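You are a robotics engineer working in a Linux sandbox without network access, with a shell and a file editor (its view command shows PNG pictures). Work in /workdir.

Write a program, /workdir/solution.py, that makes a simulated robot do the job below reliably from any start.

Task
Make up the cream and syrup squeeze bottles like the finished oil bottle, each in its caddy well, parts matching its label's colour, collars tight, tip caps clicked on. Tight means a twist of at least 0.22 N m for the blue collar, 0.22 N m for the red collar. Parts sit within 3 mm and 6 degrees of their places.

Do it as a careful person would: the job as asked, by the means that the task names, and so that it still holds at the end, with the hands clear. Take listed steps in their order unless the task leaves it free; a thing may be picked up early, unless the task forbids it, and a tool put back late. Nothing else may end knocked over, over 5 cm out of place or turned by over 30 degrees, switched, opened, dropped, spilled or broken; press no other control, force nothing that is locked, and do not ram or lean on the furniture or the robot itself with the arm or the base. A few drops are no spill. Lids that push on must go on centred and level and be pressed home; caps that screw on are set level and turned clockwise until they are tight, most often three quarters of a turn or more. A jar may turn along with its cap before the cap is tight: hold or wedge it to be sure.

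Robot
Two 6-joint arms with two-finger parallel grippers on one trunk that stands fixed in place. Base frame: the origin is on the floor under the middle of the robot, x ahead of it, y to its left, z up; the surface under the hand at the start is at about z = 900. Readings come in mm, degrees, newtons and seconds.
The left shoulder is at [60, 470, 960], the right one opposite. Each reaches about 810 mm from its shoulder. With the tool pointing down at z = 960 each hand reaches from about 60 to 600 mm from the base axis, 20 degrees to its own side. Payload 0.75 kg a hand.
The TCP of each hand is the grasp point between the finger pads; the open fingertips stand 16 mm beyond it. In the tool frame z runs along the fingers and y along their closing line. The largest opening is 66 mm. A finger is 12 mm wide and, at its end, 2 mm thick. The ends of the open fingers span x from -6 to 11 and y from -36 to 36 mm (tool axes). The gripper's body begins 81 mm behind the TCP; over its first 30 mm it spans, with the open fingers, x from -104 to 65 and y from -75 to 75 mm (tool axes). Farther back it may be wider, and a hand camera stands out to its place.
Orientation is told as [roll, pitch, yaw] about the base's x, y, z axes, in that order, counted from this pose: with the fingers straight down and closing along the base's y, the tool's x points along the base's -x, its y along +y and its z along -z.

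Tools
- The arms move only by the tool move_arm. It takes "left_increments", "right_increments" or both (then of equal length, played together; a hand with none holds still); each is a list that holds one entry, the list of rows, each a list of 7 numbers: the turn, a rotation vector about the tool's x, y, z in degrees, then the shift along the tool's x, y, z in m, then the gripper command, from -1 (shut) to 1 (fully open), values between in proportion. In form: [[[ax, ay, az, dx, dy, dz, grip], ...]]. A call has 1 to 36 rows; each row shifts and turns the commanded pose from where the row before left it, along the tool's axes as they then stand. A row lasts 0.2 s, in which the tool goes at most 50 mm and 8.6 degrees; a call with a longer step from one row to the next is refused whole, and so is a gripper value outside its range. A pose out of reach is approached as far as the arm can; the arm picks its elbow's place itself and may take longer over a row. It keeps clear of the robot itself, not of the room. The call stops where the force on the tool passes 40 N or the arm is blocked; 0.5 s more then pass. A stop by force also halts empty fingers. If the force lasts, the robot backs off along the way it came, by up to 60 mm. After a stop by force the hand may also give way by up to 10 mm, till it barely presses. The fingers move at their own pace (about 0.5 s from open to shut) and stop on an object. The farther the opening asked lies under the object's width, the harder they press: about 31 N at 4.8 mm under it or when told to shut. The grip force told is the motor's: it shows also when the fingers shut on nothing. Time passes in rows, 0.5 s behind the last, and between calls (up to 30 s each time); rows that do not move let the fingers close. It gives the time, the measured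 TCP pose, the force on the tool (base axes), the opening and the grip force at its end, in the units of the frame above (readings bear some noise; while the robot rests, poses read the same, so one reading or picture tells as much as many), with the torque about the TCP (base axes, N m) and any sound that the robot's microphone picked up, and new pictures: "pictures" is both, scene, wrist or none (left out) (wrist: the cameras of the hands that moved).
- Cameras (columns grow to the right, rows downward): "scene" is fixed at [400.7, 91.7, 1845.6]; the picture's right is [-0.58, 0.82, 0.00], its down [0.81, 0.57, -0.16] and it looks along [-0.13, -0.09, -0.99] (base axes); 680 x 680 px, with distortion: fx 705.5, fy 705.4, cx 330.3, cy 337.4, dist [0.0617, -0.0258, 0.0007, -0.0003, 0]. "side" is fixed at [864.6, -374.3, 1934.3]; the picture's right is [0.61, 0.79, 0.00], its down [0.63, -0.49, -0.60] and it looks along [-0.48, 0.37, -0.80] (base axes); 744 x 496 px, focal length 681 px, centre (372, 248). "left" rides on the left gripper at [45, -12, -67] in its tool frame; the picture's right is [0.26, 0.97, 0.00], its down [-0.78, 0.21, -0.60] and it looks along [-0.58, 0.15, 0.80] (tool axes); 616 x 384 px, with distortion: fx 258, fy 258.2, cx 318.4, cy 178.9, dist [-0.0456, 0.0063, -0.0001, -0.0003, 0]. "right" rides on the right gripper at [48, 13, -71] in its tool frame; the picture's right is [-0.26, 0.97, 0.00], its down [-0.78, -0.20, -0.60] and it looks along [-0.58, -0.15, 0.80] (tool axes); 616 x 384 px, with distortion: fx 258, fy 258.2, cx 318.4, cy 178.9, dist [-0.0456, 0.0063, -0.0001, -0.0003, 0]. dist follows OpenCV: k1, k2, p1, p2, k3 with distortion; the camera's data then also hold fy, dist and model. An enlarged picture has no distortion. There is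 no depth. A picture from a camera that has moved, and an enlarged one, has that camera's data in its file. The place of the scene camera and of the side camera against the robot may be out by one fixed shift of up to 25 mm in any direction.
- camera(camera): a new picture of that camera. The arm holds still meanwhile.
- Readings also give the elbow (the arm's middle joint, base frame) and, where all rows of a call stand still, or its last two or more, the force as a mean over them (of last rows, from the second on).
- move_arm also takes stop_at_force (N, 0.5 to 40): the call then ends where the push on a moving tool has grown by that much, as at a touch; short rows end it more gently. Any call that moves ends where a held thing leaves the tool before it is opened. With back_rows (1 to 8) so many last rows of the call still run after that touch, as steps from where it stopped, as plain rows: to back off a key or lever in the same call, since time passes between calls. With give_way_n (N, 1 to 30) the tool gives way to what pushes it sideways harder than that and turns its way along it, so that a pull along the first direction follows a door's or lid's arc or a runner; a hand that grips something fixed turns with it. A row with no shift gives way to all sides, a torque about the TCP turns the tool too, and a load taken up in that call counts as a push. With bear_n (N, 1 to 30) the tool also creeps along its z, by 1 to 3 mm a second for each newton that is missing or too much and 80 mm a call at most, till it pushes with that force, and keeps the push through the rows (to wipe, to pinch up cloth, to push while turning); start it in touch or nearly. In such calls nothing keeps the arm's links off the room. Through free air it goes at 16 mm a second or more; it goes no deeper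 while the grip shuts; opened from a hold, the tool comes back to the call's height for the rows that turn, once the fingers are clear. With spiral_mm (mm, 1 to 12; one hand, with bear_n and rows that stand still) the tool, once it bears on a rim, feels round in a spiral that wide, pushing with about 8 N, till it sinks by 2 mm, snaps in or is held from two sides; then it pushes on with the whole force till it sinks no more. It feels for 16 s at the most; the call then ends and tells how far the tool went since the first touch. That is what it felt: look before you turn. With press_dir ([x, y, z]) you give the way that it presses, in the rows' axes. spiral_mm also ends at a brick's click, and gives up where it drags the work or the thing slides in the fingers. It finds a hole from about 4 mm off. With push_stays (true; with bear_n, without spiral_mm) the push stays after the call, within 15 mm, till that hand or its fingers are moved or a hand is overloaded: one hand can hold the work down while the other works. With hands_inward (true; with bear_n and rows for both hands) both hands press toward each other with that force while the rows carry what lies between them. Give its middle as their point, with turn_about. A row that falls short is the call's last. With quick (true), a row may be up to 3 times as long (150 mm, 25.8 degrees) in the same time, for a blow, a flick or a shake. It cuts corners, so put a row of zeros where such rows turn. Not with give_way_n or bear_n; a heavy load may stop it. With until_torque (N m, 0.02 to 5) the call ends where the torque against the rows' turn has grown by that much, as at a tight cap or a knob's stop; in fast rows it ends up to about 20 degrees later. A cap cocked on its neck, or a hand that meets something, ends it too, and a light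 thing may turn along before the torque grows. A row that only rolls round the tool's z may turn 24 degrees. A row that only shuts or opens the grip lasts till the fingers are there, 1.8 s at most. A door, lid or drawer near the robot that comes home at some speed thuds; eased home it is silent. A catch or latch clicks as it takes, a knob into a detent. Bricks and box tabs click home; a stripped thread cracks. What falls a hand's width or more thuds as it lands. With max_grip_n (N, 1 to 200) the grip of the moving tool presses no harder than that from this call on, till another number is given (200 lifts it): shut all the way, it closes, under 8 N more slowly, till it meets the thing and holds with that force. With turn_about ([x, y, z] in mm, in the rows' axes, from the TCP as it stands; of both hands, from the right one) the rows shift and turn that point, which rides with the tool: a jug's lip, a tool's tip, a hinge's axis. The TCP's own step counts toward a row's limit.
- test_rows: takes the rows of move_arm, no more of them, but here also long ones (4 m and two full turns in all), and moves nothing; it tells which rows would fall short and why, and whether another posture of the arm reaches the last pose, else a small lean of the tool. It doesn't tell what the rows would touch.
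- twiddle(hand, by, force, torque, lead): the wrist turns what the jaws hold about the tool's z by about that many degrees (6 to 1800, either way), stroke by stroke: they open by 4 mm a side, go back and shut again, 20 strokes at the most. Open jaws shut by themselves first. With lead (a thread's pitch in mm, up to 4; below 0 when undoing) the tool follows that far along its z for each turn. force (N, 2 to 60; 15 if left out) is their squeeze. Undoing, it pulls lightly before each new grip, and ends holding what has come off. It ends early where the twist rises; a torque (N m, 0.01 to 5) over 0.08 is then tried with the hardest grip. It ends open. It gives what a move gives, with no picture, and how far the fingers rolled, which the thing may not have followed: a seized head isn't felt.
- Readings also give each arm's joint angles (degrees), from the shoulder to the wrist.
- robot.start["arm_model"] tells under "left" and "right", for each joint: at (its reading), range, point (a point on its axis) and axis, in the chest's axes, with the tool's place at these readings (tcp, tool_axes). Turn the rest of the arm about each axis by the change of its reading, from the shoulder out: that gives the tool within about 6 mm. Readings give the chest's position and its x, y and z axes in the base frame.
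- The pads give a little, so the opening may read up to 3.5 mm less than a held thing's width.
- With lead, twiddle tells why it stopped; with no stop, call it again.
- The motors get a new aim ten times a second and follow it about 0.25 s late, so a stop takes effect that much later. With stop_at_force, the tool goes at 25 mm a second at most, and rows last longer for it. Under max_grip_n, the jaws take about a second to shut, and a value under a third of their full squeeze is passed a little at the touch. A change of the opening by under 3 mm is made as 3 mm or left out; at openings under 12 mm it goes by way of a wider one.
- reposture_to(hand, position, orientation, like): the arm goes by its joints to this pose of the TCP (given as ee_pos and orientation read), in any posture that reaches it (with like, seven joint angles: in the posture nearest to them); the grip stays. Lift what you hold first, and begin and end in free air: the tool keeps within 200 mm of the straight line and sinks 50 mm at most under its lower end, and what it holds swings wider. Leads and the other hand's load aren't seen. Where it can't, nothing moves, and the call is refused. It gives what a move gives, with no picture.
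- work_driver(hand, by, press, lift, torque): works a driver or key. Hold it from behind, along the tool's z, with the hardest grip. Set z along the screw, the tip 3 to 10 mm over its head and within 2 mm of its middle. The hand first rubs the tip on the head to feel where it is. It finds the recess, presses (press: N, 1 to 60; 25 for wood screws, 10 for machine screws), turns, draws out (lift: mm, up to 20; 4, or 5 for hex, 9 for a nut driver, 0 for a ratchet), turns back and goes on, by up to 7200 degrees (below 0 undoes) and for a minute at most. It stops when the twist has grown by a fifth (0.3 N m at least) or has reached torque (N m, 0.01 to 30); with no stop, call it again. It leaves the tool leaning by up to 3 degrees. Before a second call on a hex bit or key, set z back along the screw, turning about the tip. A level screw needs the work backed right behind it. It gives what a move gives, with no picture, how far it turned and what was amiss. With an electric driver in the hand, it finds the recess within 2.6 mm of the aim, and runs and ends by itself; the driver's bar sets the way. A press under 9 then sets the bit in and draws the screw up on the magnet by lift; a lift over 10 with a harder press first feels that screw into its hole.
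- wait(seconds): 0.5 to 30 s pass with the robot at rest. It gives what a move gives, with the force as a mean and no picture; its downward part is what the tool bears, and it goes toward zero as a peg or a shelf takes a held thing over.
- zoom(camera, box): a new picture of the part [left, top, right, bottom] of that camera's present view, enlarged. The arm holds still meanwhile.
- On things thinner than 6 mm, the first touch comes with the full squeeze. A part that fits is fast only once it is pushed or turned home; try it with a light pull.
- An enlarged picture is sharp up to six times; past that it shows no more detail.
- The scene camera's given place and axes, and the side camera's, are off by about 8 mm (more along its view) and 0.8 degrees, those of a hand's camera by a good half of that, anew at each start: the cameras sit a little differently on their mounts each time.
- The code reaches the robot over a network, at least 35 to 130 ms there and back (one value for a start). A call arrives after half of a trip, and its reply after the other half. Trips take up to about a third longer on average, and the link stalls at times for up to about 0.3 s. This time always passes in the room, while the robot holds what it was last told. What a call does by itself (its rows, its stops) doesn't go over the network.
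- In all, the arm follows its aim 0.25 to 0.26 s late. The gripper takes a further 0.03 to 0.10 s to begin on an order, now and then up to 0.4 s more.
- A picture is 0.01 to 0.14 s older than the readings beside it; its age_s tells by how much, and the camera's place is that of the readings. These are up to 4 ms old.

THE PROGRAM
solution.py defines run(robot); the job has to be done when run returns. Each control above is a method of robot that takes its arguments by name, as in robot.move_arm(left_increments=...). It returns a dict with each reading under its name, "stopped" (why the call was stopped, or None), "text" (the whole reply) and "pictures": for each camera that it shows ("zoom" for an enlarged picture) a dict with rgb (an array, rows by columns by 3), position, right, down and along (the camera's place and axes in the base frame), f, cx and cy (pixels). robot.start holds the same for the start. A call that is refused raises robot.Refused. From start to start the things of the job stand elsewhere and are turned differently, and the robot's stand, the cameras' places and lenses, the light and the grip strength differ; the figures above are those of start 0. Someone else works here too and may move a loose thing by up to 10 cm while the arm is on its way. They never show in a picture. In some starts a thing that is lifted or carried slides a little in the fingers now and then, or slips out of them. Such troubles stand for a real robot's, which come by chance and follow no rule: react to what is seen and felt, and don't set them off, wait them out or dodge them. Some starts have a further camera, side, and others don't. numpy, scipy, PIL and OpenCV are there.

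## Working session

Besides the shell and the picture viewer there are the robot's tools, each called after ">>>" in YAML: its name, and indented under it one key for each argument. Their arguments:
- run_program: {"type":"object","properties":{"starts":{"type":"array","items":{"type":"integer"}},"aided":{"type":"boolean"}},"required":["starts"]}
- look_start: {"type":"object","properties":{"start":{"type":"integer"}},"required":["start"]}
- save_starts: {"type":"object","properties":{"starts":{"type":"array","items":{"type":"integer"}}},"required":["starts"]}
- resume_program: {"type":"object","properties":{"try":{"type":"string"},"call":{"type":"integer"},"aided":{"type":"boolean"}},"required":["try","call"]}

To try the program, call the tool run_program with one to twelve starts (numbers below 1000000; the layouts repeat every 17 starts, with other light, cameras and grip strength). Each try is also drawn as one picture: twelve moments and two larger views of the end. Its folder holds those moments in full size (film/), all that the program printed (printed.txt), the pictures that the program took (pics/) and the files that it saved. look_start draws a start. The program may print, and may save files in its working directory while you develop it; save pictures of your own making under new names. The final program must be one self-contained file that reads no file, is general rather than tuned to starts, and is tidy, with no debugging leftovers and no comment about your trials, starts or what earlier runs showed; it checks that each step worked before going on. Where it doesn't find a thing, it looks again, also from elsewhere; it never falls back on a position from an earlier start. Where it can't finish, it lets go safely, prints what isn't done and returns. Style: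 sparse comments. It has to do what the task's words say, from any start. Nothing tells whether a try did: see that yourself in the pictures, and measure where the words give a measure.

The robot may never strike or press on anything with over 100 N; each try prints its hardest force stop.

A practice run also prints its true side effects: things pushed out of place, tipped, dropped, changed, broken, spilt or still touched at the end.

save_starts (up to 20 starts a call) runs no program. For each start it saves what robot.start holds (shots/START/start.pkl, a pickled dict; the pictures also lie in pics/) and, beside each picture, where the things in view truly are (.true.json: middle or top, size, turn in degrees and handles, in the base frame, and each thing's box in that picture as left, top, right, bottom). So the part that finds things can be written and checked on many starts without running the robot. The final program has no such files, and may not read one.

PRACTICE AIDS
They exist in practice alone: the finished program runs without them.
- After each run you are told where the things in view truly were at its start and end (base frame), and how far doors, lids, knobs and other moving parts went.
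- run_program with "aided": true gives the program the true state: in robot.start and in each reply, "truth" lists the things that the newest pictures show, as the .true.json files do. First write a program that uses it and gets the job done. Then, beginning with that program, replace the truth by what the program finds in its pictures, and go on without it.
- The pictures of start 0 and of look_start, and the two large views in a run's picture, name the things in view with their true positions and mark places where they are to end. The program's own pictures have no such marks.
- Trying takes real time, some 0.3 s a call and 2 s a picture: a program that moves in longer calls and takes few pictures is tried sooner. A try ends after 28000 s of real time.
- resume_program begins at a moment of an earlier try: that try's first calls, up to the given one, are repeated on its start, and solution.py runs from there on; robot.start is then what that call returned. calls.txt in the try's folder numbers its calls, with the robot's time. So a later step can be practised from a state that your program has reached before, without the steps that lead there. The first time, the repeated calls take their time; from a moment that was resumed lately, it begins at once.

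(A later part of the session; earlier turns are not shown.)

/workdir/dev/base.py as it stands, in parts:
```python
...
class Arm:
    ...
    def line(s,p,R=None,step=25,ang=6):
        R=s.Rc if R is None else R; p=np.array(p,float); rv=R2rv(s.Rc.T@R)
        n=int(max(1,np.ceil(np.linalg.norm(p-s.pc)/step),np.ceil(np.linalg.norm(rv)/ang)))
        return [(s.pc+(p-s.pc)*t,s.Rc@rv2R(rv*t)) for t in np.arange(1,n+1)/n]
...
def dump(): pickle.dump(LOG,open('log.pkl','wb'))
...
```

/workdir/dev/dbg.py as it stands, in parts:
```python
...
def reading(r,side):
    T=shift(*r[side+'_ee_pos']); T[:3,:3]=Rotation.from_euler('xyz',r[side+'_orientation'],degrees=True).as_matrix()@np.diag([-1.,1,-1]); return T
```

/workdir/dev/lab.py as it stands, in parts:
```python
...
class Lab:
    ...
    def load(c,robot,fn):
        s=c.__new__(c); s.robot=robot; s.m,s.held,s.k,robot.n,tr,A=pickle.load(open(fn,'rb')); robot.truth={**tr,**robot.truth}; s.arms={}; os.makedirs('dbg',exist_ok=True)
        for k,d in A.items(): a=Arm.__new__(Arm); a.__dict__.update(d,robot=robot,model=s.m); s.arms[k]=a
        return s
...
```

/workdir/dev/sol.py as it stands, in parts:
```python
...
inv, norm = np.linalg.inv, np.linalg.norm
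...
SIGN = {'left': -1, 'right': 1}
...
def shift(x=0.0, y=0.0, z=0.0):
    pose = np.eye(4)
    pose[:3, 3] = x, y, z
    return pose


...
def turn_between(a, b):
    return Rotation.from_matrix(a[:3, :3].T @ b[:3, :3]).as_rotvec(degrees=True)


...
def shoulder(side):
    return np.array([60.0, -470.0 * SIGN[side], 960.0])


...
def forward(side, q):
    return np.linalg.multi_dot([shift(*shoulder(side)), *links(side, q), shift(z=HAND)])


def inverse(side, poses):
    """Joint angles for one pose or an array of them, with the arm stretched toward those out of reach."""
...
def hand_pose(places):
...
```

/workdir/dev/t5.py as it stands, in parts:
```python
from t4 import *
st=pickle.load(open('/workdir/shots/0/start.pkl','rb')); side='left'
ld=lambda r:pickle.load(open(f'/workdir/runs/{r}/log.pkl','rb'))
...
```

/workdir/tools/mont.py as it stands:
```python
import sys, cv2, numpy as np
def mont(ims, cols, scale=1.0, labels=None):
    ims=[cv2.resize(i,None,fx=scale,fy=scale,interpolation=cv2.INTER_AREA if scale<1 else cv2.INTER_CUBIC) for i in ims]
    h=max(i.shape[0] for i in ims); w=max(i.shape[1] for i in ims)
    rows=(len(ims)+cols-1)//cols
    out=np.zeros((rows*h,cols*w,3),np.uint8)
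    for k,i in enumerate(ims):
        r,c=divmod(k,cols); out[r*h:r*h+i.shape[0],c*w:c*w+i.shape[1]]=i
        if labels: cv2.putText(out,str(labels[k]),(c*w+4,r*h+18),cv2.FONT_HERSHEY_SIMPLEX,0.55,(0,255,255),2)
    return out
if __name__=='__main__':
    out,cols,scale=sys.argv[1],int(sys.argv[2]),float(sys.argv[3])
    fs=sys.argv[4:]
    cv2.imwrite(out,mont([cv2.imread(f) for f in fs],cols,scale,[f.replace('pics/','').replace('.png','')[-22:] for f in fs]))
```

>>> run_program:
  starts: [111,112,113,114,115,116,117,118]
  aided: true

```text
start 111: the program ran to its end; ended at 159 s after 205 calls; force stops 0; side effects: none; picture: runs/013_start111/film.png
truly, at the start (base frame, mm): stone caddy middle [470.0, 37.0, 918.0], turned -95.0 degrees; cream squeeze bottle middle [378.0, 201.0, 962.0], turned 129.0 degrees; blue nozzle middle [380.0, 7.0, 925.0], turned 93.0 degrees; syrup squeeze bottle middle [345.0, -56.0, 962.0], turned -53.0 degrees; red nozzle middle [308.0, 259.0, 925.0], turned 1.0 degrees; blue collar middle [519.0, 229.0, 908.0], turned 9.0 degrees; blue tip cap middle [379.0, 124.0, 909.0], turned -117.0 degrees; red collar middle [313.0, 94.0, 908.0], turned -148.0 degrees; red tip cap middle [458.0, -171.0, 909.0], turned 109.0 degrees; finished oil bottle middle [465.0, 342.0, 985.0], turned -96.0 degrees; mug middle [660.0, 140.0, 947.0], turned 110.0 degrees; top baking cabinet drawer middle [477.0, -170.0, 779.0], slid to 0.0 (shut 0.0, open 475.0); tongs middle [686.0, 29.0, 915.0], turned 0.0 degrees
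truly, at the end (base frame, mm): stone caddy middle [470.0, 37.0, 918.0], turned -95.0 degrees; cream squeeze bottle middle [378.0, 201.0, 962.0], turned 129.0 degrees; blue nozzle middle [380.0, 7.0, 925.0], turned 93.0 degrees; syrup squeeze bottle middle [345.0, -56.0, 962.0], turned -53.0 degrees; red nozzle middle [308.0, 259.0, 925.0], turned 1.0 degrees; blue collar middle [519.0, 229.0, 908.0], turned 9.0 degrees; blue tip cap middle [379.0, 124.0, 909.0], turned -117.0 degrees; red collar middle [313.0, 94.0, 908.0], turned -148.0 degrees; red tip cap middle [458.0, -171.0, 909.0], turned 109.0 degrees; finished oil bottle middle [465.0, 342.0, 985.0], turned -96.0 degrees; steel vanilla cup middle [615.0, 482.0, 953.0], turned -90.0 degrees
truly, parts that move: top baking cabinet drawer slides from 0 (shut) to 475 (open) mm: 0 at the start, 0 to 0 on the way, 0 at the end; toaster oven temperature dial turns from 0 (shut) to 270 (open) degrees: 0 at the start, 0 to 0 on the way, 0 at the end; toaster oven door turns from 0 (shut) to 88 (open) degrees: -0 at the start, -0 to -0 on the way, -0 at the end; toaster oven timer dial turns from 0 (shut) to 270 (open) degrees: 0 at the start, 0 to 0 on the way, 0 at the end

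start 112: the program ran to its end; ended at 187 s after 205 calls; force stops 0; side effects: none; picture: runs/013_start112/film.png
truly, at the start (base frame, mm): stone caddy middle [445.0, 30.0, 918.0], turned -90.0 degrees; cream squeeze bottle middle [518.0, -103.0, 962.0], turned 1.0 degrees; blue nozzle middle [521.0, -210.0, 925.0], turned 130.0 degrees; syrup squeeze bottle middle [347.0, -128.0, 962.0], turned -103.0 degrees; red nozzle middle [451.0, -126.0, 925.0], turned 155.0 degrees; blue collar middle [529.0, 97.0, 908.0], turned -69.0 degrees; blue tip cap middle [438.0, 170.0, 909.0], turned -75.0 degrees; red collar middle [284.0, -17.0, 908.0], turned 106.0 degrees; red tip cap middle [350.0, -25.0, 909.0], turned -18.0 degrees; finished oil bottle middle [465.0, 292.0, 985.0], turned -96.0 degrees; top baking cabinet drawer middle [477.0, -220.0, 779.0], slid to 0.0 (shut 0.0, open 475.0); mug middle [660.0, 90.0, 947.0], turned 110.0 degrees
truly, at the end (base frame, mm): stone caddy middle [445.0, 30.0, 918.0], turned -90.0 degrees; cream squeeze bottle middle [518.0, -103.0, 962.0], turned 1.0 degrees; blue nozzle middle [521.0, -210.0, 925.0], turned 130.0 degrees; syrup squeeze bottle middle [347.0, -128.0, 962.0], turned -103.0 degrees; red nozzle middle [451.0, -126.0, 925.0], turned 155.0 degrees; blue collar middle [529.0, 97.0, 908.0], turned -69.0 degrees; blue tip cap middle [438.0, 170.0, 909.0], turned -75.0 degrees; red collar middle [284.0, -17.0, 908.0], turned 106.0 degrees; red tip cap middle [350.0, -25.0, 909.0], turned -18.0 degrees; finished oil bottle middle [465.0, 292.0, 985.0], turned -96.0 degrees; steel vanilla cup middle [615.0, 432.0, 953.0], turned -90.0 degrees
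truly, parts that move: top baking cabinet drawer slides from 0 (shut) to 475 (open) mm: 0 at the start, 0 to 0 on the way, 0 at the end; toaster oven temperature dial turns from 0 (shut) to 270 (open) degrees: 0 at the start, 0 to 0 on the way, 0 at the end; toaster oven door turns from 0 (shut) to 88 (open) degrees: -0 at the start, -0 to -0 on the way, -0 at the end; toaster oven timer dial turns from 0 (shut) to 270 (open) degrees: 0 at the start, 0 to 0 on the way, 0 at the end

start 113: the program ran to its end; ended at 180 s after 205 calls; force stops 0; side effects: none; picture: runs/013_start113/film.png
truly, at the start (base frame, mm): stone caddy middle [511.0, -60.0, 918.0], turned 73.0 degrees; cream squeeze bottle middle [570.0, 107.0, 962.0], turned -17.0 degrees; blue nozzle middle [479.0, -289.0, 925.0], turned 80.0 degrees; syrup squeeze bottle middle [428.0, -210.0, 962.0], turned -90.0 degrees; red nozzle middle [371.0, -151.0, 925.0], turned 97.0 degrees; blue collar middle [385.0, 134.0, 908.0], turned 142.0 degrees; blue tip cap middle [392.0, -9.0, 909.0], turned -69.0 degrees; red collar middle [393.0, -319.0, 908.0], turned -149.0 degrees; red tip cap middle [541.0, -210.0, 909.0], turned 121.0 degrees; cinnamon stick middle [653.0, 487.0, 942.0], turned -148.0 degrees; finished oil bottle middle [515.0, 192.0, 985.0], turned -96.0 degrees; steel vanilla cup middle [665.0, 332.0, 953.0], turned -90.0 degrees; top baking cabinet drawer middle [527.0, -320.0, 779.0], slid to 0.0 (shut 0.0, open 475.0)
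truly, at the end (base frame, mm): stone caddy middle [511.0, -60.0, 918.0], turned 73.0 degrees; cream squeeze bottle middle [570.0, 107.0, 962.0], turned -17.0 degrees; blue nozzle middle [479.0, -289.0, 925.0], turned 80.0 degrees; syrup squeeze bottle middle [428.0, -210.0, 962.0], turned -90.0 degrees; red nozzle middle [371.0, -151.0, 925.0], turned 97.0 degrees; blue collar middle [385.0, 134.0, 908.0], turned 142.0 degrees; blue tip cap middle [392.0, -9.0, 909.0], turned -69.0 degrees; red collar middle [393.0, -319.0, 908.0], turned -149.0 degrees; red tip cap middle [541.0, -210.0, 909.0], turned 121.0 degrees; finished oil bottle middle [515.0, 192.0, 985.0], turned -96.0 degrees
truly, parts that move: top baking cabinet drawer slides from 0 (shut) to 475 (open) mm: 0 at the start, 0 to 0 on the way, 0 at the end; toaster oven door turns from 0 (shut) to 88 (open) degrees: -0 at the start, -0 to -0 on the way, -0 at the end

start 114: the program ran to its end; ended at 170 s after 205 calls; force stops 0; side effects: none; picture: runs/013_start114/film.png
truly, at the start (base frame, mm): stone caddy middle [422.0, -1.0, 918.0], turned 172.0 degrees; cream squeeze bottle middle [517.0, 103.0, 962.0], turned -84.0 degrees; blue nozzle middle [337.0, 204.0, 925.0], turned 115.0 degrees; syrup squeeze bottle middle [421.0, -217.0, 962.0], turned -176.0 degrees; red nozzle middle [295.0, -176.0, 925.0], turned -57.0 degrees; blue collar middle [361.0, 136.0, 908.0], turned -66.0 degrees; blue tip cap middle [414.0, 97.0, 909.0], turned 113.0 degrees; red collar middle [454.0, -140.0, 908.0], turned 141.0 degrees; red tip cap middle [317.0, -262.0, 909.0], turned 8.0 degrees; finished oil bottle middle [465.0, 242.0, 985.0], turned -96.0 degrees; top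 baking cabinet drawer middle [477.0, -270.0, 779.0], slid to 0.0 (shut 0.0, open 475.0); mug middle [660.0, 40.0, 947.0], turned 110.0 degrees
truly, at the end (base frame, mm): stone caddy middle [422.0, -1.0, 918.0], turned 172.0 degrees; cream squeeze bottle middle [517.0, 103.0, 962.0], turned -84.0 degrees; blue nozzle middle [337.0, 204.0, 925.0], turned 115.0 degrees; syrup squeeze bottle middle [421.0, -217.0, 962.0], turned -176.0 degrees; red nozzle middle [295.0, -176.0, 925.0], turned -57.0 degrees; blue collar middle [361.0, 136.0, 908.0], turned -66.0 degrees; blue tip cap middle [414.0, 97.0, 909.0], turned 113.0 degrees; red collar middle [454.0, -140.0, 908.0], turned 141.0 degrees; red tip cap middle [317.0, -262.0, 909.0], turned 8.0 degrees; finished oil bottle middle [465.0, 242.0, 985.0], turned -96.0 degrees; cinnamon stick middle [603.0, 537.0, 942.0], turned -148.0 degrees
truly, parts that move: top baking cabinet drawer slides from 0 (shut) to 475 (open) mm: 0 at the start, 0 to 0 on the way, 0 at the end; toaster oven door turns from 0 (shut) to 88 (open) degrees: -0 at the start, -0 to -0 on the way, -0 at the end; toaster oven temperature dial turns from 0 (shut) to 270 (open) degrees: 0 at the start, 0 to 0 on the way, 0 at the end; toaster oven timer dial turns from 0 (shut) to 270 (open) degrees: 0 at the start, 0 to 0 on the way, 0 at the end; dial turns from 0 (shut) to 355 (open) degrees: 0 at the start, 0 to 0 on the way, 0 at the end

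start 115: the program ran to its end; ended at 170 s after 205 calls; force stops 0; side effects: none; picture: runs/013_start115/film.png
truly, at the start (base frame, mm): stone caddy middle [370.0, 168.0, 918.0], turned -9.0 degrees; cream squeeze bottle middle [413.0, 315.0, 962.0], turned 48.0 degrees; blue nozzle middle [462.0, 8.0, 925.0], turned -83.0 degrees; syrup squeeze bottle middle [306.0, -184.0, 962.0], turned 5.0 degrees; red nozzle middle [404.0, -149.0, 925.0], turned -20.0 degrees; blue collar middle [359.0, -4.0, 908.0], turned 85.0 degrees; blue tip cap middle [526.0, 229.0, 909.0], turned -45.0 degrees; red collar middle [362.0, 67.0, 908.0], turned -106.0 degrees; red tip cap middle [316.0, -115.0, 909.0], turned -20.0 degrees; finished oil bottle middle [465.0, 392.0, 985.0], turned -96.0 degrees; top baking cabinet drawer middle [477.0, -120.0, 779.0], slid to 0.0 (shut 0.0, open 475.0); mug middle [660.0, 190.0, 947.0], turned 110.0 degrees; tongs middle [686.0, 80.0, 915.0], turned 0.0 degrees
truly, at the end (base frame, mm): stone caddy middle [370.0, 168.0, 918.0], turned -9.0 degrees; cream squeeze bottle middle [413.0, 315.0, 962.0], turned 48.0 degrees; blue nozzle middle [462.0, 8.0, 925.0], turned -83.0 degrees; syrup squeeze bottle middle [306.0, -184.0, 962.0], turned 5.0 degrees; red nozzle middle [404.0, -149.0, 925.0], turned -20.0 degrees; blue collar middle [359.0, -4.0, 908.0], turned 85.0 degrees; blue tip cap middle [526.0, 229.0, 909.0], turned -45.0 degrees; red collar middle [362.0, 67.0, 908.0], turned -106.0 degrees; red tip cap middle [316.0, -115.0, 909.0], turned -20.0 degrees; finished oil bottle middle [465.0, 392.0, 985.0], turned -96.0 degrees; steel vanilla cup middle [615.0, 532.0, 953.0], turned -90.0 degrees
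truly, parts that move: top baking cabinet drawer slides from 0 (shut) to 475 (open) mm: 0 at the start, 0 to 0 on the way, 0 at the end; toaster oven door turns from 0 (shut) to 88 (open) degrees: -0 at the start, -0 to -0 on the way, -0 at the end; toaster oven temperature dial turns from 0 (shut) to 270 (open) degrees: 0 at the start, 0 to 0 on the way, 0 at the end; toaster oven timer dial turns from 0 (shut) to 270 (open) degrees: 0 at the start, 0 to 0 on the way, 0 at the end

start 116: the program ran to its end; ended at 163 s after 205 calls; force stops 0; side effects: none; picture: runs/013_start116/film.png
truly, at the start (base frame, mm): stone caddy middle [401.0, -188.0, 918.0], turned -82.0 degrees; cream squeeze bottle middle [356.0, -22.0, 962.0], turned 107.0 degrees; blue nozzle middle [295.0, -90.0, 925.0], turned 63.0 degrees; syrup squeeze bottle middle [336.0, -465.0, 962.0], turned 80.0 degrees; red nozzle middle [420.0, 2.0, 925.0], turned 160.0 degrees; blue collar middle [394.0, 97.0, 908.0], turned -13.0 degrees; blue tip cap middle [292.0, 66.0, 909.0], turned 94.0 degrees; red collar middle [281.0, -198.0, 908.0], turned 67.0 degrees; red tip cap middle [358.0, -364.0, 909.0], turned 11.0 degrees; cinnamon stick middle [603.0, 387.0, 942.0], turned -148.0 degrees; finished oil bottle middle [465.0, 92.0, 985.0], turned -96.0 degrees; steel vanilla cup middle [615.0, 232.0, 953.0], turned -90.0 degrees; mug middle [660.0, -110.0, 947.0], turned 110.0 degrees
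truly, at the end (base frame, mm): stone caddy middle [401.0, -188.0, 918.0], turned -82.0 degrees; cream squeeze bottle middle [356.0, -22.0, 962.0], turned 107.0 degrees; blue nozzle middle [295.0, -90.0, 925.0], turned 63.0 degrees; syrup squeeze bottle middle [336.0, -465.0, 962.0], turned 80.0 degrees; red nozzle middle [420.0, 2.0, 925.0], turned 160.0 degrees; blue collar middle [394.0, 97.0, 908.0], turned -13.0 degrees; blue tip cap middle [292.0, 66.0, 909.0], turned 94.0 degrees; red collar middle [281.0, -198.0, 908.0], turned 67.0 degrees; red tip cap middle [358.0, -364.0, 909.0], turned 11.0 degrees; cinnamon stick middle [603.0, 387.0, 942.0], turned -148.0 degrees
truly, parts that move: top baking cabinet drawer slides from 0 (shut) to 475 (open) mm: 0 at the start, 0 to 0 on the way, 0 at the end; toaster oven door turns from 0 (shut) to 88 (open) degrees: -0 at the start, -0 to -0 on the way, -0 at the end; dial turns from 0 (shut) to 355 (open) degrees: 0 at the start, 0 to 0 on the way, 0 at the end

start 117: the program ran to its end; ended at 169 s after 205 calls; force stops 0; side effects: none; picture: runs/013_start117/film.png
truly, at the start (base frame, mm): stone caddy middle [430.0, -5.0, 918.0], turned -97.0 degrees; cream squeeze bottle middle [325.0, -80.0, 962.0], turned 125.0 degrees; blue nozzle middle [530.0, 201.0, 925.0], turned -120.0 degrees; syrup squeeze bottle middle [496.0, -219.0, 962.0], turned -178.0 degrees; red nozzle middle [303.0, -167.0, 925.0], turned 38.0 degrees; blue collar middle [404.0, 199.0, 908.0], turned -37.0 degrees; blue tip cap middle [283.0, 143.0, 909.0], turned -82.0 degrees; red collar middle [326.0, -242.0, 908.0], turned -16.0 degrees; red tip cap middle [513.0, 66.0, 909.0], turned -35.0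 degrees; finished oil bottle middle [465.0, 292.0, 985.0], turned -96.0 degrees; mug middle [660.0, 90.0, 947.0], turned 110.0 degrees; top baking cabinet drawer middle [477.0, -220.0, 779.0], slid to 0.0 (shut 0.0, open 475.0); steel vanilla cup middle [615.0, 432.0, 953.0], turned -90.0 degrees
truly, at the end (base frame, mm): stone caddy middle [430.0, -5.0, 918.0], turned -97.0 degrees; cream squeeze bottle middle [325.0, -80.0, 962.0], turned 125.0 degrees; blue nozzle middle [530.0, 201.0, 925.0], turned -120.0 degrees; syrup squeeze bottle middle [496.0, -219.0, 962.0], turned -178.0 degrees; red nozzle middle [303.0, -167.0, 925.0], turned 38.0 degrees; blue collar middle [404.0, 199.0, 908.0], turned -37.0 degrees; blue tip cap middle [283.0, 143.0, 909.0], turned -82.0 degrees; red collar middle [326.0, -242.0, 908.0], turned -16.0 degrees; red tip cap middle [513.0, 66.0, 909.0], turned -35.0 degrees; finished oil bottle middle [465.0, 292.0, 985.0], turned -96.0 degrees; steel vanilla cup middle [615.0, 432.0, 953.0], turned -90.0 degrees
truly, parts that move: top baking cabinet drawer slides from 0 (shut) to 475 (open) mm: 0 at the start, 0 to 0 on the way, 0 at the end; dial turns from 0 (shut) to 355 (open) degrees: 0 at the start, 0 to 0 on the way, 0 at the end; toaster oven temperature dial turns from 0 (shut) to 270 (open) degrees: 0 at the start, 0 to 0 on the way, 0 at the end; toaster oven door turns from 0 (shut) to 88 (open) degrees: -0 at the start, -0 to -0 on the way, -0 at the end; toaster oven timer dial turns from 0 (shut) to 270 (open) degrees: 0 at the start, 0 to 0 on the way, 0 at the end

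start 118: the program ran to its end; ended at 187 s after 205 calls; force stops 0; side effects: none; picture: runs/013_start118/film.png
truly, at the start (base frame, mm): stone caddy middle [449.0, 52.0, 918.0], turned -72.0 degrees; cream squeeze bottle middle [305.0, -17.0, 962.0], turned 110.0 degrees; blue nozzle middle [342.0, 77.0, 925.0], turned -91.0 degrees; syrup squeeze bottle middle [340.0, -190.0, 962.0], turned -92.0 degrees; red nozzle middle [386.0, -90.0, 925.0], turned -8.0 degrees; blue collar middle [321.0, 323.0, 908.0], turned 109.0 degrees; blue tip cap middle [295.0, 45.0, 909.0], turned 6.0 degrees; red collar middle [352.0, 209.0, 908.0], turned -101.0 degrees; red tip cap middle [481.0, -146.0, 909.0], turned 50.0 degrees; finished oil bottle middle [465.0, 292.0, 985.0], turned -96.0 degrees; top baking cabinet drawer middle [477.0, -220.0, 779.0], slid to 0.0 (shut 0.0, open 475.0); mug middle [660.0, 90.0, 947.0], turned 110.0 degrees
truly, at the end (base frame, mm): stone caddy middle [449.0, 52.0, 918.0], turned -72.0 degrees; cream squeeze bottle middle [305.0, -17.0, 962.0], turned 110.0 degrees; blue nozzle middle [342.0, 77.0, 925.0], turned -91.0 degrees; syrup squeeze bottle middle [340.0, -190.0, 962.0], turned -92.0 degrees; red nozzle middle [386.0, -90.0, 925.0], turned -8.0 degrees; blue collar middle [321.0, 323.0, 908.0], turned 109.0 degrees; blue tip cap middle [295.0, 45.0, 909.0], turned 6.0 degrees; red collar middle [352.0, 209.0, 908.0], turned -101.0 degrees; red tip cap middle [481.0, -146.0, 909.0], turned 50.0 degrees; finished oil bottle middle [465.0, 292.0, 985.0], turned -96.0 degrees; steel vanilla cup middle [615.0, 432.0, 953.0], turned -90.0 degrees
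truly, parts that move: top baking cabinet drawer slides from 0 (shut) to 475 (open) mm: 0 at the start, 0 to 0 on the way, 0 at the end; dial turns from 0 (shut) to 355 (open) degrees: 0 at the start, 0 to 0 on the way, 0 at the end; toaster oven temperature dial turns from 0 (shut) to 270 (open) degrees: 0 at the start, 0 to 0 on the way, 0 at the end; toaster oven door turns from 0 (shut) to 88 (open) degrees: -0 at the start, -0 to -0 on the way, -0 at the end; toaster oven timer dial turns from 0 (shut) to 270 (open) degrees: 0 at the start, 0 to 0 on the way, 0 at the end
```

```bash
cd /workdir; cat tools/plot.py | head -30; cat > dev/t7.py <<'E'
from dbg import *
import glob
R=[]
for f in sorted(glob.glob('/workdir/runs/013_*/data.pkl')):
    D=pickle.load(open(f,'rb'))
    for s in SIGN:
        L=np.array(D['stair '+s]); R.append(L); lead=L[:,0]-L[:,1]
        print(f[-12:-9],s[0],'up',lead[10],'dn',lead[22],'slowup',lead[52],'sd',lead[48:53].std(0).max().round(2))
pickle.dump(R,open('/workdir/dev/stair.pkl','wb'))
im=np.full((6*150,1200,3),255,np.uint8)
for k,col in zip((0,3,6,9),((255,0,0),(0,150,0),(0,0,255),(0,0,0))):
    L=R[k]; lead=L[:,0]-L[:,1]
    for j in range(6):
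        sc=55/[.3,1.1,1.1,.5,.5,.5][j]; cv2.line(im,(0,j*150+75),(1200,j*150+75),(200,200,200))
        P=np.c_[np.arange(len(L))*14+10,j*150+75-lead[:,j]*sc].astype(np.int32); cv2.polylines(im,[P],False,col,1,cv2.LINE_AA)
cv2.imwrite('/workdir/view/a.png',im)
E
python3 dev/t7.py
```

```text
import numpy as np, cv2
def plot(series,title='',W=400,H=300,line=True):
    im=np.full((H,W,3),255,np.uint8); X=np.concatenate([s[0] for s in series]); Y=np.concatenate([s[1] for s in series])
    x0,x1,y0,y1=X.min(),X.max()+1e-9,Y.min(),Y.max()+1e-9
    f=lambda x,y:(int(10+(x-x0)/(x1-x0)*(W-20)),int(H-20-(y-y0)/(y1-y0)*(H-45)))
    cv2.line(im,f(x0,0),f(x1,0),(200,200,200)); cv2.line(im,f(0,y0),f(0,y1),(200,200,200))
    for (x,y),c in zip(series,[(200,0,0),(0,0,220),(0,150,0),(0,140,220),(160,0,160),(120,120,0),(0,0,0),(120,120,120)]):
        P=[f(a,b) for a,b in zip(x,y)]
        for i,p in enumerate(P):
            cv2.circle(im,p,2,c,-1)
            if line and i: cv2.line(im,P[i-1],p,c)
    cv2.putText(im,f'{title} x[{x0:.2f},{x1:.2f}] y[{y0:.2f},{y1:.2f}]',(4,14),0,0.42,(0,0,0),1); return im
111 l up [ 0.29  1.01 -0.2  -0.24  0.44  0.17] dn [ 0.14 -0.99 -0.63 -0.52 -0.27  0.05] slowup [ 0.4   0.75  0.25 -0.33 -0.11  0.45] sd 0.16
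111 r up [ 0.41  0.62  0.18 -0.61 -0.19  0.73] dn [ 0.2  -1.29 -0.45 -0.59 -0.18 -0.24] slowup [ 0.31  0.65  0.28 -0.52 -0.26  0.1 ] sd 0.15
112 l up [ 0.39  0.71  0.13 -0.52  0.04  0.48] dn [-0.01 -1.96 -0.03 -0.3  -0.67 -0.14] slowup [ 0.31  0.36  0.25 -0.18 -0.15  0.05] sd 0.07
112 r up [ 0.33  0.59  0.36 -0.27 -0.2   0.22] dn [ 0.1  -2.03 -0.31 -0.56 -0.32  0.02] slowup [ 0.13  0.61  0.12 -0.04 -0.05  0.19] sd 0.11
113 l up [-0.19  0.21 -0.13  0.95  0.17 -0.1 ] dn [-0.65 -2.38 -0.2   1.26 -0.37 -0.78] slowup [-0.24 -0.06  0.23  1.   -0.3  -0.21] sd 0.2
113 r up [ 0.12  0.73  0.16 -0.16  0.16  0.2 ] dn [ 0.08 -1.79  0.   -0.31 -0.77  0.21] slowup [ 0.06  0.41  0.35  0.1  -0.36 -0.13] sd 0.34
114 l up [ 0.28  0.98  0.11 -0.38  0.22  0.17] dn [ 0.35 -1.26 -0.54 -0.74 -0.38  0.29] slowup [ 0.46  0.76  0.13 -0.23  0.01  0.1 ] sd 0.16
114 r up [ 0.17  0.65  0.03 -0.04  0.08 -0.13] dn [ 0.03 -1.54 -0.22 -0.33 -0.47 -0.03] slowup [ 0.34  0.52  0.33 -0.39 -0.35  0.4 ] sd 0.13
115 l up [ 0.    0.26  0.16  0.3  -0.18 -0.14] dn [-0.2  -1.87  0.04 -0.11 -0.24 -0.1 ] slowup [-0.12  0.44 -0.06  0.37  0.2  -0.46] sd 0.12
115 r up [ 0.47  0.78  0.23 -0.45  0.02  0.26] dn [ 0.39 -1.02 -0.73 -0.69 -0.21  0.31] slowup [ 0.56  0.44  0.64 -0.38 -0.71  0.34] sd 0.17
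116 l up [-0.26  0.21  0.14  0.62  0.05 -0.13] dn [-0.52 -2.25 -0.36  0.45 -0.61 -0.26] slowup [-0.12  0.05  0.17  0.49 -0.3   0.05] sd 0.07
116 r up [ 0.2   0.41  0.24 -0.18 -0.2   0.33] dn [-0.12 -2.3   0.17 -0.04 -0.61 -0.13] slowup [ 0.14  0.39 -0.17 -0.1   0.09  0.45] sd 0.11
117 l up [ 0.36  0.9   0.21 -0.2   0.14  0.24] dn [ 0.11 -1.32 -0.32 -0.32 -0.55  0.08] slowup [ 0.31  0.77  0.39 -0.09 -0.06  0.1 ] sd 0.08
117 r up [ 0.37  0.69  0.31 -0.38 -0.1   0.47] dn [ 0.22 -1.79 -0.34 -0.62 -0.45  0.06] slowup [ 0.41  0.31  0.22 -0.66 -0.57  0.71] sd 0.27
118 l up [ 0.25  0.44  0.33 -0.07 -0.17  0.04] dn [ 0.1  -1.75  0.08 -0.16 -0.59 -0.02] slowup [ 0.38  0.65  0.27 -0.49 -0.57  0.2 ] sd 0.21
118 r up [ 0.35  0.7   0.23 -0.42  0.14  0.51] dn [ 0.35 -1.13 -0.35 -0.7  -0.02  0.47] slowup [ 0.31  1.06 -0.39 -0.38 -0.09  0.68] sd 0.25
```

View /workdir/view/a.png

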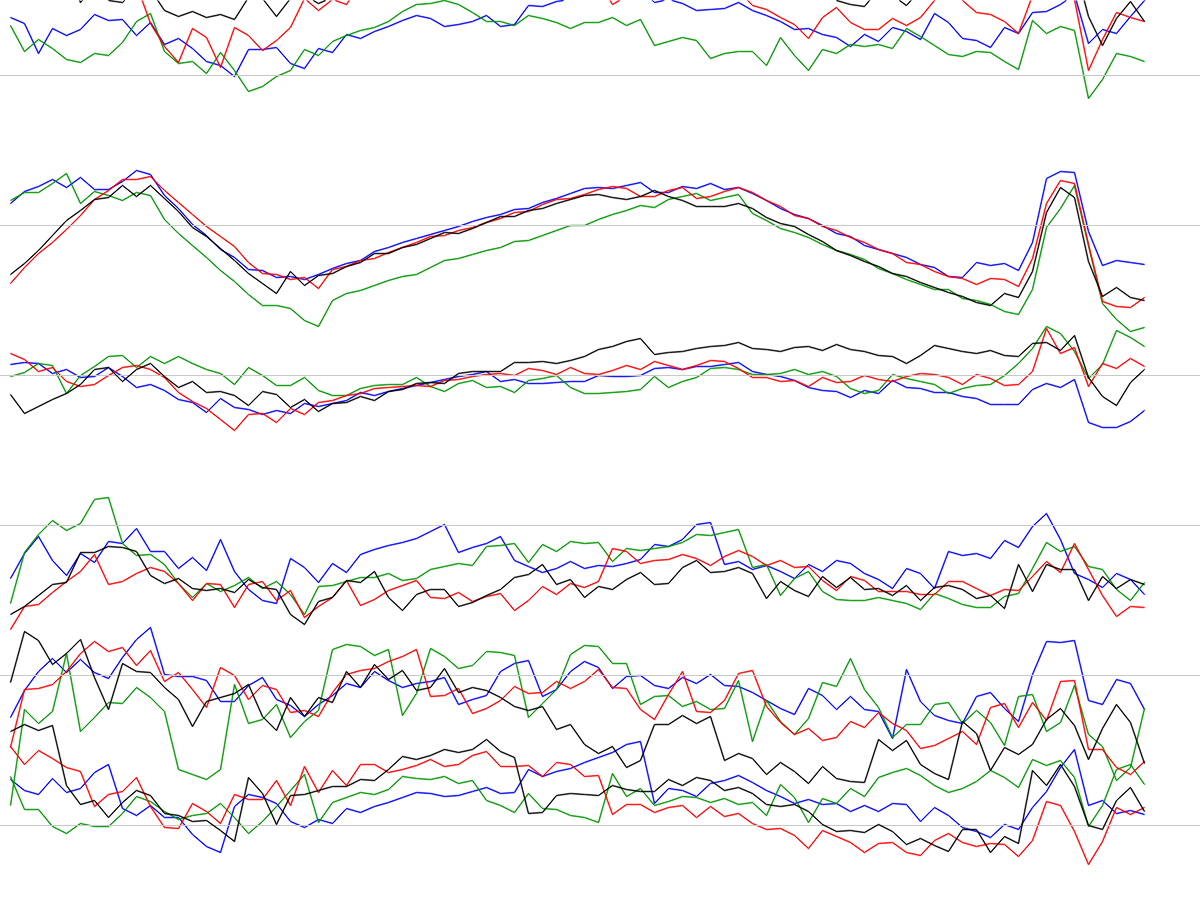

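```bash
cd /workdir; cat > dev/t7.py <<'E'
from dbg import *
R=pickle.load(open('/workdir/dev/stair.pkl','rb'))
k=0; L=R[k]; s='left'
for i in range(22,53):
    T=forward(s,L[i,1]); T0=forward(s,L[i-1,1])
    print(i,'dq',L[i,1]-L[i-1,1],'dpos',T[:3,3]-T0[:3,3])
print('cmd step',L[30,0]-L[29,0],forward(s,L[30,0])[:3,3]-forward(s,L[29,0])[:3,3],L[30,0])
log=pickle.load(open('/workdir/runs/013_start111/log.pkl','rb'))
n=0
for c in log:
    if c[0]=='move_arm' and 'left_increments' in c[1] and len(c[1]['left_increments'][0])==1:
        n+=1
        if 26<n<34: print(c[2]['time_s'],c[2]['left_joint angles'],c[2]['left_ee_pos'],c[2]['left_orientation'])
E
python3 dev/t7.py
```

```text
22 dq [-0.2  -0.35 -0.12  0.01 -0.23 -0.2 ] dpos [1.  1.1 3.8]
23 dq [ 0.05 -0.03 -0.01 -0.14 -0.04  0.08] dpos [0.1 0.  0.4]
24 dq [-0.07 -0.03 -0.01  0.12 -0.07 -0.1 ] dpos [0.2 0.  0.4]
25 dq [ 0.05  0.03 -0.09 -0.12  0.08  0.07] dpos [ 0.1 -0.   0.3]
26 dq [-0.01 -0.1   0.11 -0.01 -0.11 -0.01] dpos [-0.1  0.2  0.2]
27 dq [ 0.   -0.   -0.02  0.01  0.13 -0.  ] dpos [-0.3  0.2 -0. ]
28 dq [ 0.   -0.01  0.    0.01  0.11 -0.  ] dpos [-0.3  0.2 -0.1]
29 dq [0. 0. 0. 0. 0. 0.] dpos [0. 0. 0.]
30 dq [ 0.05 -0.   -0.02 -0.02  0.02  0.05] dpos [-0.2 -0.2  0.1]
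31 dq [ 0.07 -0.01  0.01 -0.03  0.    0.07] dpos [-0.3 -0.3  0. ]
32 dq [ 0.02 -0.   -0.02  0.3   0.29  0.02] dpos [-1.4 -0.3 -0.3]
33 dq [ 0.01 -0.02  0.02 -0.   -0.    0.01] dpos [-0.1  0.   0. ]
34 dq [0. 0. 0. 0. 0. 0.] dpos [0. 0. 0.]
35 dq [ 0.08  0.02  0.26 -0.03 -0.18  0.1 ] dpos [-0.4 -0.4 -1.6]
36 dq [ 0.02 -0.01  0.02  0.26 -0.03  0.03] dpos [-0.6 -0.8  0. ]
37 dq [-0.07  0.06  0.12  0.09  0.01 -0.17] dpos [-0.   0.3 -1.3]
38 dq [ 0.03 -0.05  0.07  0.1   0.37  0.1 ] dpos [-1.5  0.5 -0.6]
39 dq [ 0.   -0.    0.02 -0.   -0.02  0.  ] dpos [-0.   0.  -0.1]
40 dq [ 0.01 -0.01  0.04 -0.02 -0.13  0.01] dpos [ 0.2 -0.2  0. ]
41 dq [ 0.01 -0.02  0.06  0.1  -0.05 -0.01] dpos [-0.3 -0.3 -0.2]
42 dq [-0.01  0.06 -0.06  0.01  0.1  -0.01] dpos [ 0.  -0.  -0.2]
43 dq [ 0.    0.1   0.06  0.05  0.23 -0.  ] dpos [-0.6  0.3 -1.5]
44 dq [ 0.06  0.02  0.05  0.01 -0.07 -0.04] dpos [-0.2 -0.5 -0.4]
45 dq [0.01 0.02 0.04 0.01 0.03 0.02] dpos [-0.2 -0.  -0.5]
46 dq [ 0.11  0.27 -0.09 -0.1   0.13  0.6 ] dpos [ 0.1 -0.7 -1.6]
47 dq [ 0.01  0.08  0.05  0.06  0.07 -0.09] dpos [-0.3 -0.1 -1. ]
48 dq [ 0.05 -0.03  0.09 -0.02 -0.06  0.06] dpos [-0.3 -0.2 -0.3]
49 dq [ 0.06  0.12  0.   -0.1   0.1   0.09] dpos [-0.1 -0.1 -1. ]
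50 dq [ 0.02 -0.01  0.05  0.03 -0.04 -0.08] dpos [-0.2 -0.2 -0.2]
51 dq [0.02 0.2  0.02 0.42 0.14 0.02] dpos [-1.  -1.2 -1.8]
52 dq [-0.01  0.03  0.02  0.02  0.05 -0.01] dpos [-0.1  0.1 -0.4]
cmd step [0.03 0.08 0.06 0.04 0.04 0.04] [-0.25 -0.24 -1.04] [39.46 -0.22 82.57 -2.74 73.71  6.68]
40.2 [39.1, 0.0, 0.0, 82.7, -2.7, 73.7, 6.3] [404.9, 201.1, 1115.1] [0.1, -23.8, -33.0]
40.9 [39.1, 0.0, 0.0, 82.7, -2.7, 73.8, 6.3] [404.6, 201.3, 1115.0] [0.1, -23.7, -33.0]
41.7 [39.1, 0.0, 0.0, 82.7, -2.7, 73.8, 6.3] [404.6, 201.3, 1115.0] [0.1, -23.7, -33.0]
42.4 [39.2, 0.0, 0.0, 82.7, -2.7, 73.8, 6.3] [404.4, 201.1, 1115.1] [0.1, -23.7, -33.0]
43.2 [39.2, 0.0, 0.0, 82.7, -2.7, 73.8, 6.4] [404.1, 200.8, 1115.1] [0.1, -23.7, -33.0]
43.9 [39.2, 0.0, 0.0, 82.7, -2.4, 74.1, 6.4] [402.7, 200.5, 1114.8] [-0.2, -23.4, -32.9]
44.6 [39.2, 0.0, 0.0, 82.7, -2.4, 74.1, 6.4] [402.6, 200.5, 1114.8] [-0.2, -23.4, -32.9]
```

```bash
cd /workdir; cat > dev/t7.py <<'E'
from dbg import *
import glob
from scipy.optimize import least_squares
for f in sorted(glob.glob('/workdir/runs/013_*/data.pkl')):
    D=pickle.load(open(f,'rb'))
    for s in SIGN:
        L=np.array(D['stair '+s]); T0=reading(D['start'],s); T1=T0.copy(); T1[:3,:3]=np.diag([-1.,1,-1])
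        C=np.array([inverse(s,T1@inv(T0)@forward(s,q)) for q in L[:,0]]); lead=C-L[:,1]
        up=np.r_[lead[8:11],lead[48:53]].mean(0); dn=np.r_[lead[20:23],lead[71:73],lead[-2:]].mean(0)
        print(f[-12:-9],s[0],D['start'][s+'_ee_pos'],D['start'][s+'_orientation'],'mid',(up+dn)/2,'half',(up-dn)/2,'r %d'%norm(forward(s,L[0,0])[:2,3]-shoulder(s)[:2]))
E
python3 dev/t7.py
```

```text
111 l [306.7, 178.3, 1122.9] [0.6, 0.5, -0.1] mid [ 0.21 -0.51  0.34 -0.16 -1.05  0.25] half [0.07 0.91 0.31 0.11 0.2  0.11] r 437
111 r [276.2, -89.4, 1123.0] [-0.6, 0.3, 0.1] mid [ 0.14 -0.82  0.82 -0.23 -1.24  0.02] half [0.08 1.08 0.16 0.07 0.1  0.18] r 437
112 l [266.4, 115.4, 1123.0] [0.6, 0.3, 0.0] mid [ 0.13 -1.09  0.57 -0.26 -1.09  0.17] half [0.15 1.23 0.1  0.08 0.22 0.12] r 591
112 r [269.6, -105.9, 1123.4] [-0.5, 0.3, 0.0] mid [ 0.11 -1.01  0.6  -0.34 -1.04  0.34] half [ 0.06  1.28 -0.07  0.25  0.16 -0.08] r 595
113 l [397.2, 468.9, 1121.0] [0.0, 0.5, 0.1] mid [-0.25 -1.59  0.78  0.55 -0.91 -0.25] half [ 0.13  1.19 -0.02  0.05  0.2   0.15] r 595
113 r [284.4, -210.6, 1125.2] [-0.3, 0.3, 0.1] mid [ 0.02 -0.9   0.45 -0.11 -0.92  0.03] half [0.1  1.19 0.1  0.1  0.22 0.  ] r 502
114 l [272.7, 100.7, 1124.2] [0.5, 0.3, 0.0] mid [ 0.26 -0.6   0.58 -0.2  -1.04 -0.08] half [0.09 1.04 0.18 0.16 0.25 0.03] r 433
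114 r [269.9, -106.2, 1123.7] [-0.7, 0.4, 0.1] mid [ 0.12 -0.89  0.57 -0.07 -1.29 -0.07] half [ 0.13  1.03  0.17 -0.04  0.18  0.22] r 593
115 l [300.4, 188.7, 1124.5] [0.5, 0.3, 0.0] mid [-0.21 -1.1   0.37  0.12 -0.69  0.  ] half [ 0.14  1.18 -0.13  0.09  0.26 -0.1 ] r 591
115 r [271.7, -101.6, 1124.4] [-0.5, 0.3, 0.1] mid [ 0.35 -0.79  0.8  -0.23 -1.2   0.11] half [0.06 0.93 0.22 0.14 0.1  0.09] r 433
116 l [300.3, 470.5, 1158.4] [-0.1, 0.3, 0.0] mid [-0.21 -1.09  0.18  0.16 -0.5   0.1 ] half [ 0.13  1.19  0.13  0.08  0.23 -0.02] r 498
116 r [284.1, -212.6, 1155.5] [-0.5, 0.3, 0.0] mid [ 0.03 -1.08  0.06 -0.05 -0.59  0.27] half [ 0.13  1.19  0.01 -0.    0.16  0.16] r 593
117 l [309.5, 172.3, 1123.3] [0.4, 0.3, -0.2] mid [ 0.2  -0.64  0.49 -0.17 -0.91  0.23] half [0.08 1.07 0.25 0.09 0.29 0.01] r 436
117 r [277.8, -82.3, 1122.6] [-0.6, 0.3, 0.1] mid [ 0.17 -1.1   0.83 -0.37 -1.18  0.25] half [ 0.11  1.26 -0.01 -0.01  0.17  0.25] r 592
118 l [277.7, 85.2, 1122.6] [0.6, 0.3, 0.0] mid [ 0.17 -0.92  0.75 -0.11 -1.42 -0.07] half [ 0.11  1.18 -0.05  0.06  0.32  0.14] r 591
118 r [276.5, -86.7, 1123.2] [-0.6, 0.2, 0.1] mid [ 0.15 -0.6   0.32 -0.2  -0.86  0.31] half [0.03 1.12 0.05 0.13 0.13 0.09] r 501
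```

```bash
cd /workdir; cat > dev/t7.py <<'E'
from dbg import *
import glob
from scipy.optimize import least_squares
S=[]
for f in sorted(glob.glob('/workdir/runs/013_*/data.pkl')):
    D=pickle.load(open(f,'rb'))
    for s in SIGN:
        L=np.array(D['stair '+s]); S.append((s,reading(D['start'],s),np.array([forward(s,q) for q in L[:,0]]),L[:,1]))
def leads(p):
    o=[]
    for s,T0,C,Q in S:
        T1=forward(s,inverse(s,T0)+np.r_[0,p[:2],0,p[2],0]); lead=inverse(s,T1@inv(T0)@C)-Q
        up=np.r_[lead[8:11],lead[48:53]].mean(0); dn=np.r_[lead[20:23],lead[71:73],lead[-2:]].mean(0); o.append((up+dn)/2)
    return np.array(o)
def res(p):
    o=leads(p); o[:,[1,2,4]]-=o[:,[1,2,4]].mean(0); return (o*[2,.3,.5,1,1,1]).ravel()
print(leads(np.zeros(3)).mean(0),leads(np.zeros(3)).std(0))
r=least_squares(res,np.zeros(3)); print(r.x,np.sqrt(np.diag(inv(r.jac.T@r.jac))*2*r.cost/96)); o=leads(r.x); print(o.mean(0),o.std(0)); print(o)
for s,T0,C,Q in S[:3]:
    T1=forward(s,inverse(s,T0)+np.r_[0,r.x[:2],0,r.x[2],0]); print(T1[:3,3]-T0[:3,3],turn_between(T1,hand_pose([0,0,0,0,0])))
E
python3 dev/t7.py
```

```text
[ 0.13 -0.56  0.   -0.2  -0.28  0.1 ] [0.24 0.31 0.17 0.42 0.14 0.19]
[-0.79 -0.07 -0.03] [0.06 0.21 0.19]
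[ 0.06 -1.28 -0.07 -0.11 -0.28  0.04] [0.08 0.26 0.16 0.13 0.14 0.17]
[[ 0.14 -0.81 -0.37 -0.07 -0.15  0.04]
 [-0.04 -1.11  0.01 -0.09 -0.32 -0.18]
 [ 0.09 -1.46 -0.05 -0.2  -0.32  0.03]
 [ 0.05 -1.43  0.04 -0.21 -0.36  0.22]
 [-0.02 -1.73  0.09  0.09 -0.29 -0.04]
 [ 0.01 -1.43  0.1  -0.03 -0.49 -0.03]
 [ 0.03 -0.97 -0.07 -0.01 -0.27 -0.15]
 [ 0.06 -1.14 -0.24 -0.04 -0.3  -0.07]
 [-0.14 -1.52 -0.09  0.05 -0.12 -0.19]
 [ 0.12 -1.09  0.08 -0.   -0.4  -0.05]
 [ 0.22 -1.46 -0.11 -0.41 -0.17  0.39]
 [ 0.06 -1.62 -0.2  -0.18 -0.1   0.3 ]
 [ 0.08 -1.05 -0.06  0.01 -0.3  -0.03]
 [ 0.12 -1.42  0.08 -0.29 -0.3   0.17]
 [ 0.1  -1.29  0.07 -0.12 -0.59  0.  ]
 [ 0.09 -0.95 -0.44 -0.23 -0.02  0.31]]
[-1.32  1.56  5.58] [-0.07  0.07 -0.1 ]
[-1.03 -1.82  6.34] [0.17 0.14 0.1 ]
[-1.04  1.79  5.97] [-0.16  0.14 -0.  ]
```

```bash
cd /workdir; cat > dev/t8.py <<'E'
from dbg import *
import glob
rows=[]
def replay(log,start):
    for s in SIGN:
        C=forward(s,inverse(s,reading(start,s))+[0,-.79,0,0,0,0]); qp=inverse(s,reading(start,s))
        for k,kw,r in log:
            if k!='move_arm' or s+'_increments' not in kw: continue
            Q=[inverse(s,C)]
            for row in kw[s+'_increments'][0]:
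                D=shift(*np.array(row[3:6])*1000); D[:3,:3]=Rotation.from_rotvec(row[:3],degrees=True).as_matrix(); C=C@D; Q.append(inverse(s,C))
            T=reading(r,s); q=inverse(s,T); Q=np.array(Q)
            rows.append((q,Q[-1]-q,q-qp,Q[-1]-Q[-2],len(Q)-1,norm(T[:2,3]-shoulder(s)[:2]),T[2,3],r[s+'_gripper_force'])); qp=q
for f in sorted(glob.glob('/workdir/runs/01[23]_*/data.pkl')): replay(pickle.load(open(f.replace('data','log'),'rb')),pickle.load(open(f,'rb'))['start'])
replay(pickle.load(open('/workdir/runs/007_start0/log.pkl','rb')),pickle.load(open('/workdir/shots/0/start.pkl','rb')))
q,lead,dq,last,n,r,z,gf=map(np.array,zip(*rows)); print(len(q))
a=np.radians(q); el=300*np.sin(a[:,1])+59.55*np.cos(a[:,1]); fo=300*np.sin(a[:,1]+a[:,2]); ha=r-el-fo
for j in range(6):
  for w in(-1,1):
    for tag,sel in(('slow',abs(last[:,j])<.6),('fast',abs(last[:,j])>=.6)):
        m=sel&(dq[:,j]*w>(.12 if j==1 else .08))&(last[:,j]*w>0)&(gf<1)
        if m.sum()<10: continue
        X=np.c_[np.ones(m.sum()),(r[m]-450)/100] if j in(1,2) else np.c_[np.ones(m.sum()),(ha[m]-100)/100]
        c=np.linalg.lstsq(X,lead[m,j],rcond=None)[0]; print(j,w,tag,m.sum(),c,'sd %.2f'%(lead[m,j]-X@c).std())
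E
python3 dev/t8.py
```

```text
1522
0 -1 slow 200 [-0.02 -0.07] sd 0.12
0 -1 fast 98 [-0.28 -0.28] sd 0.48
0 1 slow 219 [ 0.16 -0.07] sd 0.13
0 1 fast 60 [ 0.26 -0.38] sd 0.38
1 -1 slow 94 [-2.   -0.36] sd 0.28
1 -1 fast 80 [-1.91 -0.35] sd 0.30
1 1 slow 160 [-0.05 -0.19] sd 0.20
1 1 fast 105 [ 0.03 -0.15] sd 0.27
2 -1 slow 269 [-0.23  0.2 ] sd 0.34
2 -1 fast 138 [-0.67  0.17] sd 0.44
2 1 slow 302 [ 0.09 -0.02] sd 0.29
2 1 fast 56 [0.28 0.04] sd 0.30
3 -1 slow 288 [-0.14  0.09] sd 0.19
3 -1 fast 82 [-0.35  0.03] sd 0.22
3 1 slow 262 [-0.09 -0.02] sd 0.19
3 1 fast 49 [0.04 0.09] sd 0.24
4 -1 slow 254 [-0.34 -0.25] sd 0.26
4 -1 fast 80 [-0.44 -0.46] sd 0.27
4 1 slow 266 [-0.15 -0.34] sd 0.24
4 1 fast 85 [ 0.05 -0.45] sd 0.29
5 -1 slow 253 [-0.02  0.08] sd 0.26
5 -1 fast 98 [-0.19  0.05] sd 0.30
5 1 slow 261 [0.12 0.01] sd 0.23
5 1 fast 126 [ 0.28 -0.03] sd 0.36
```

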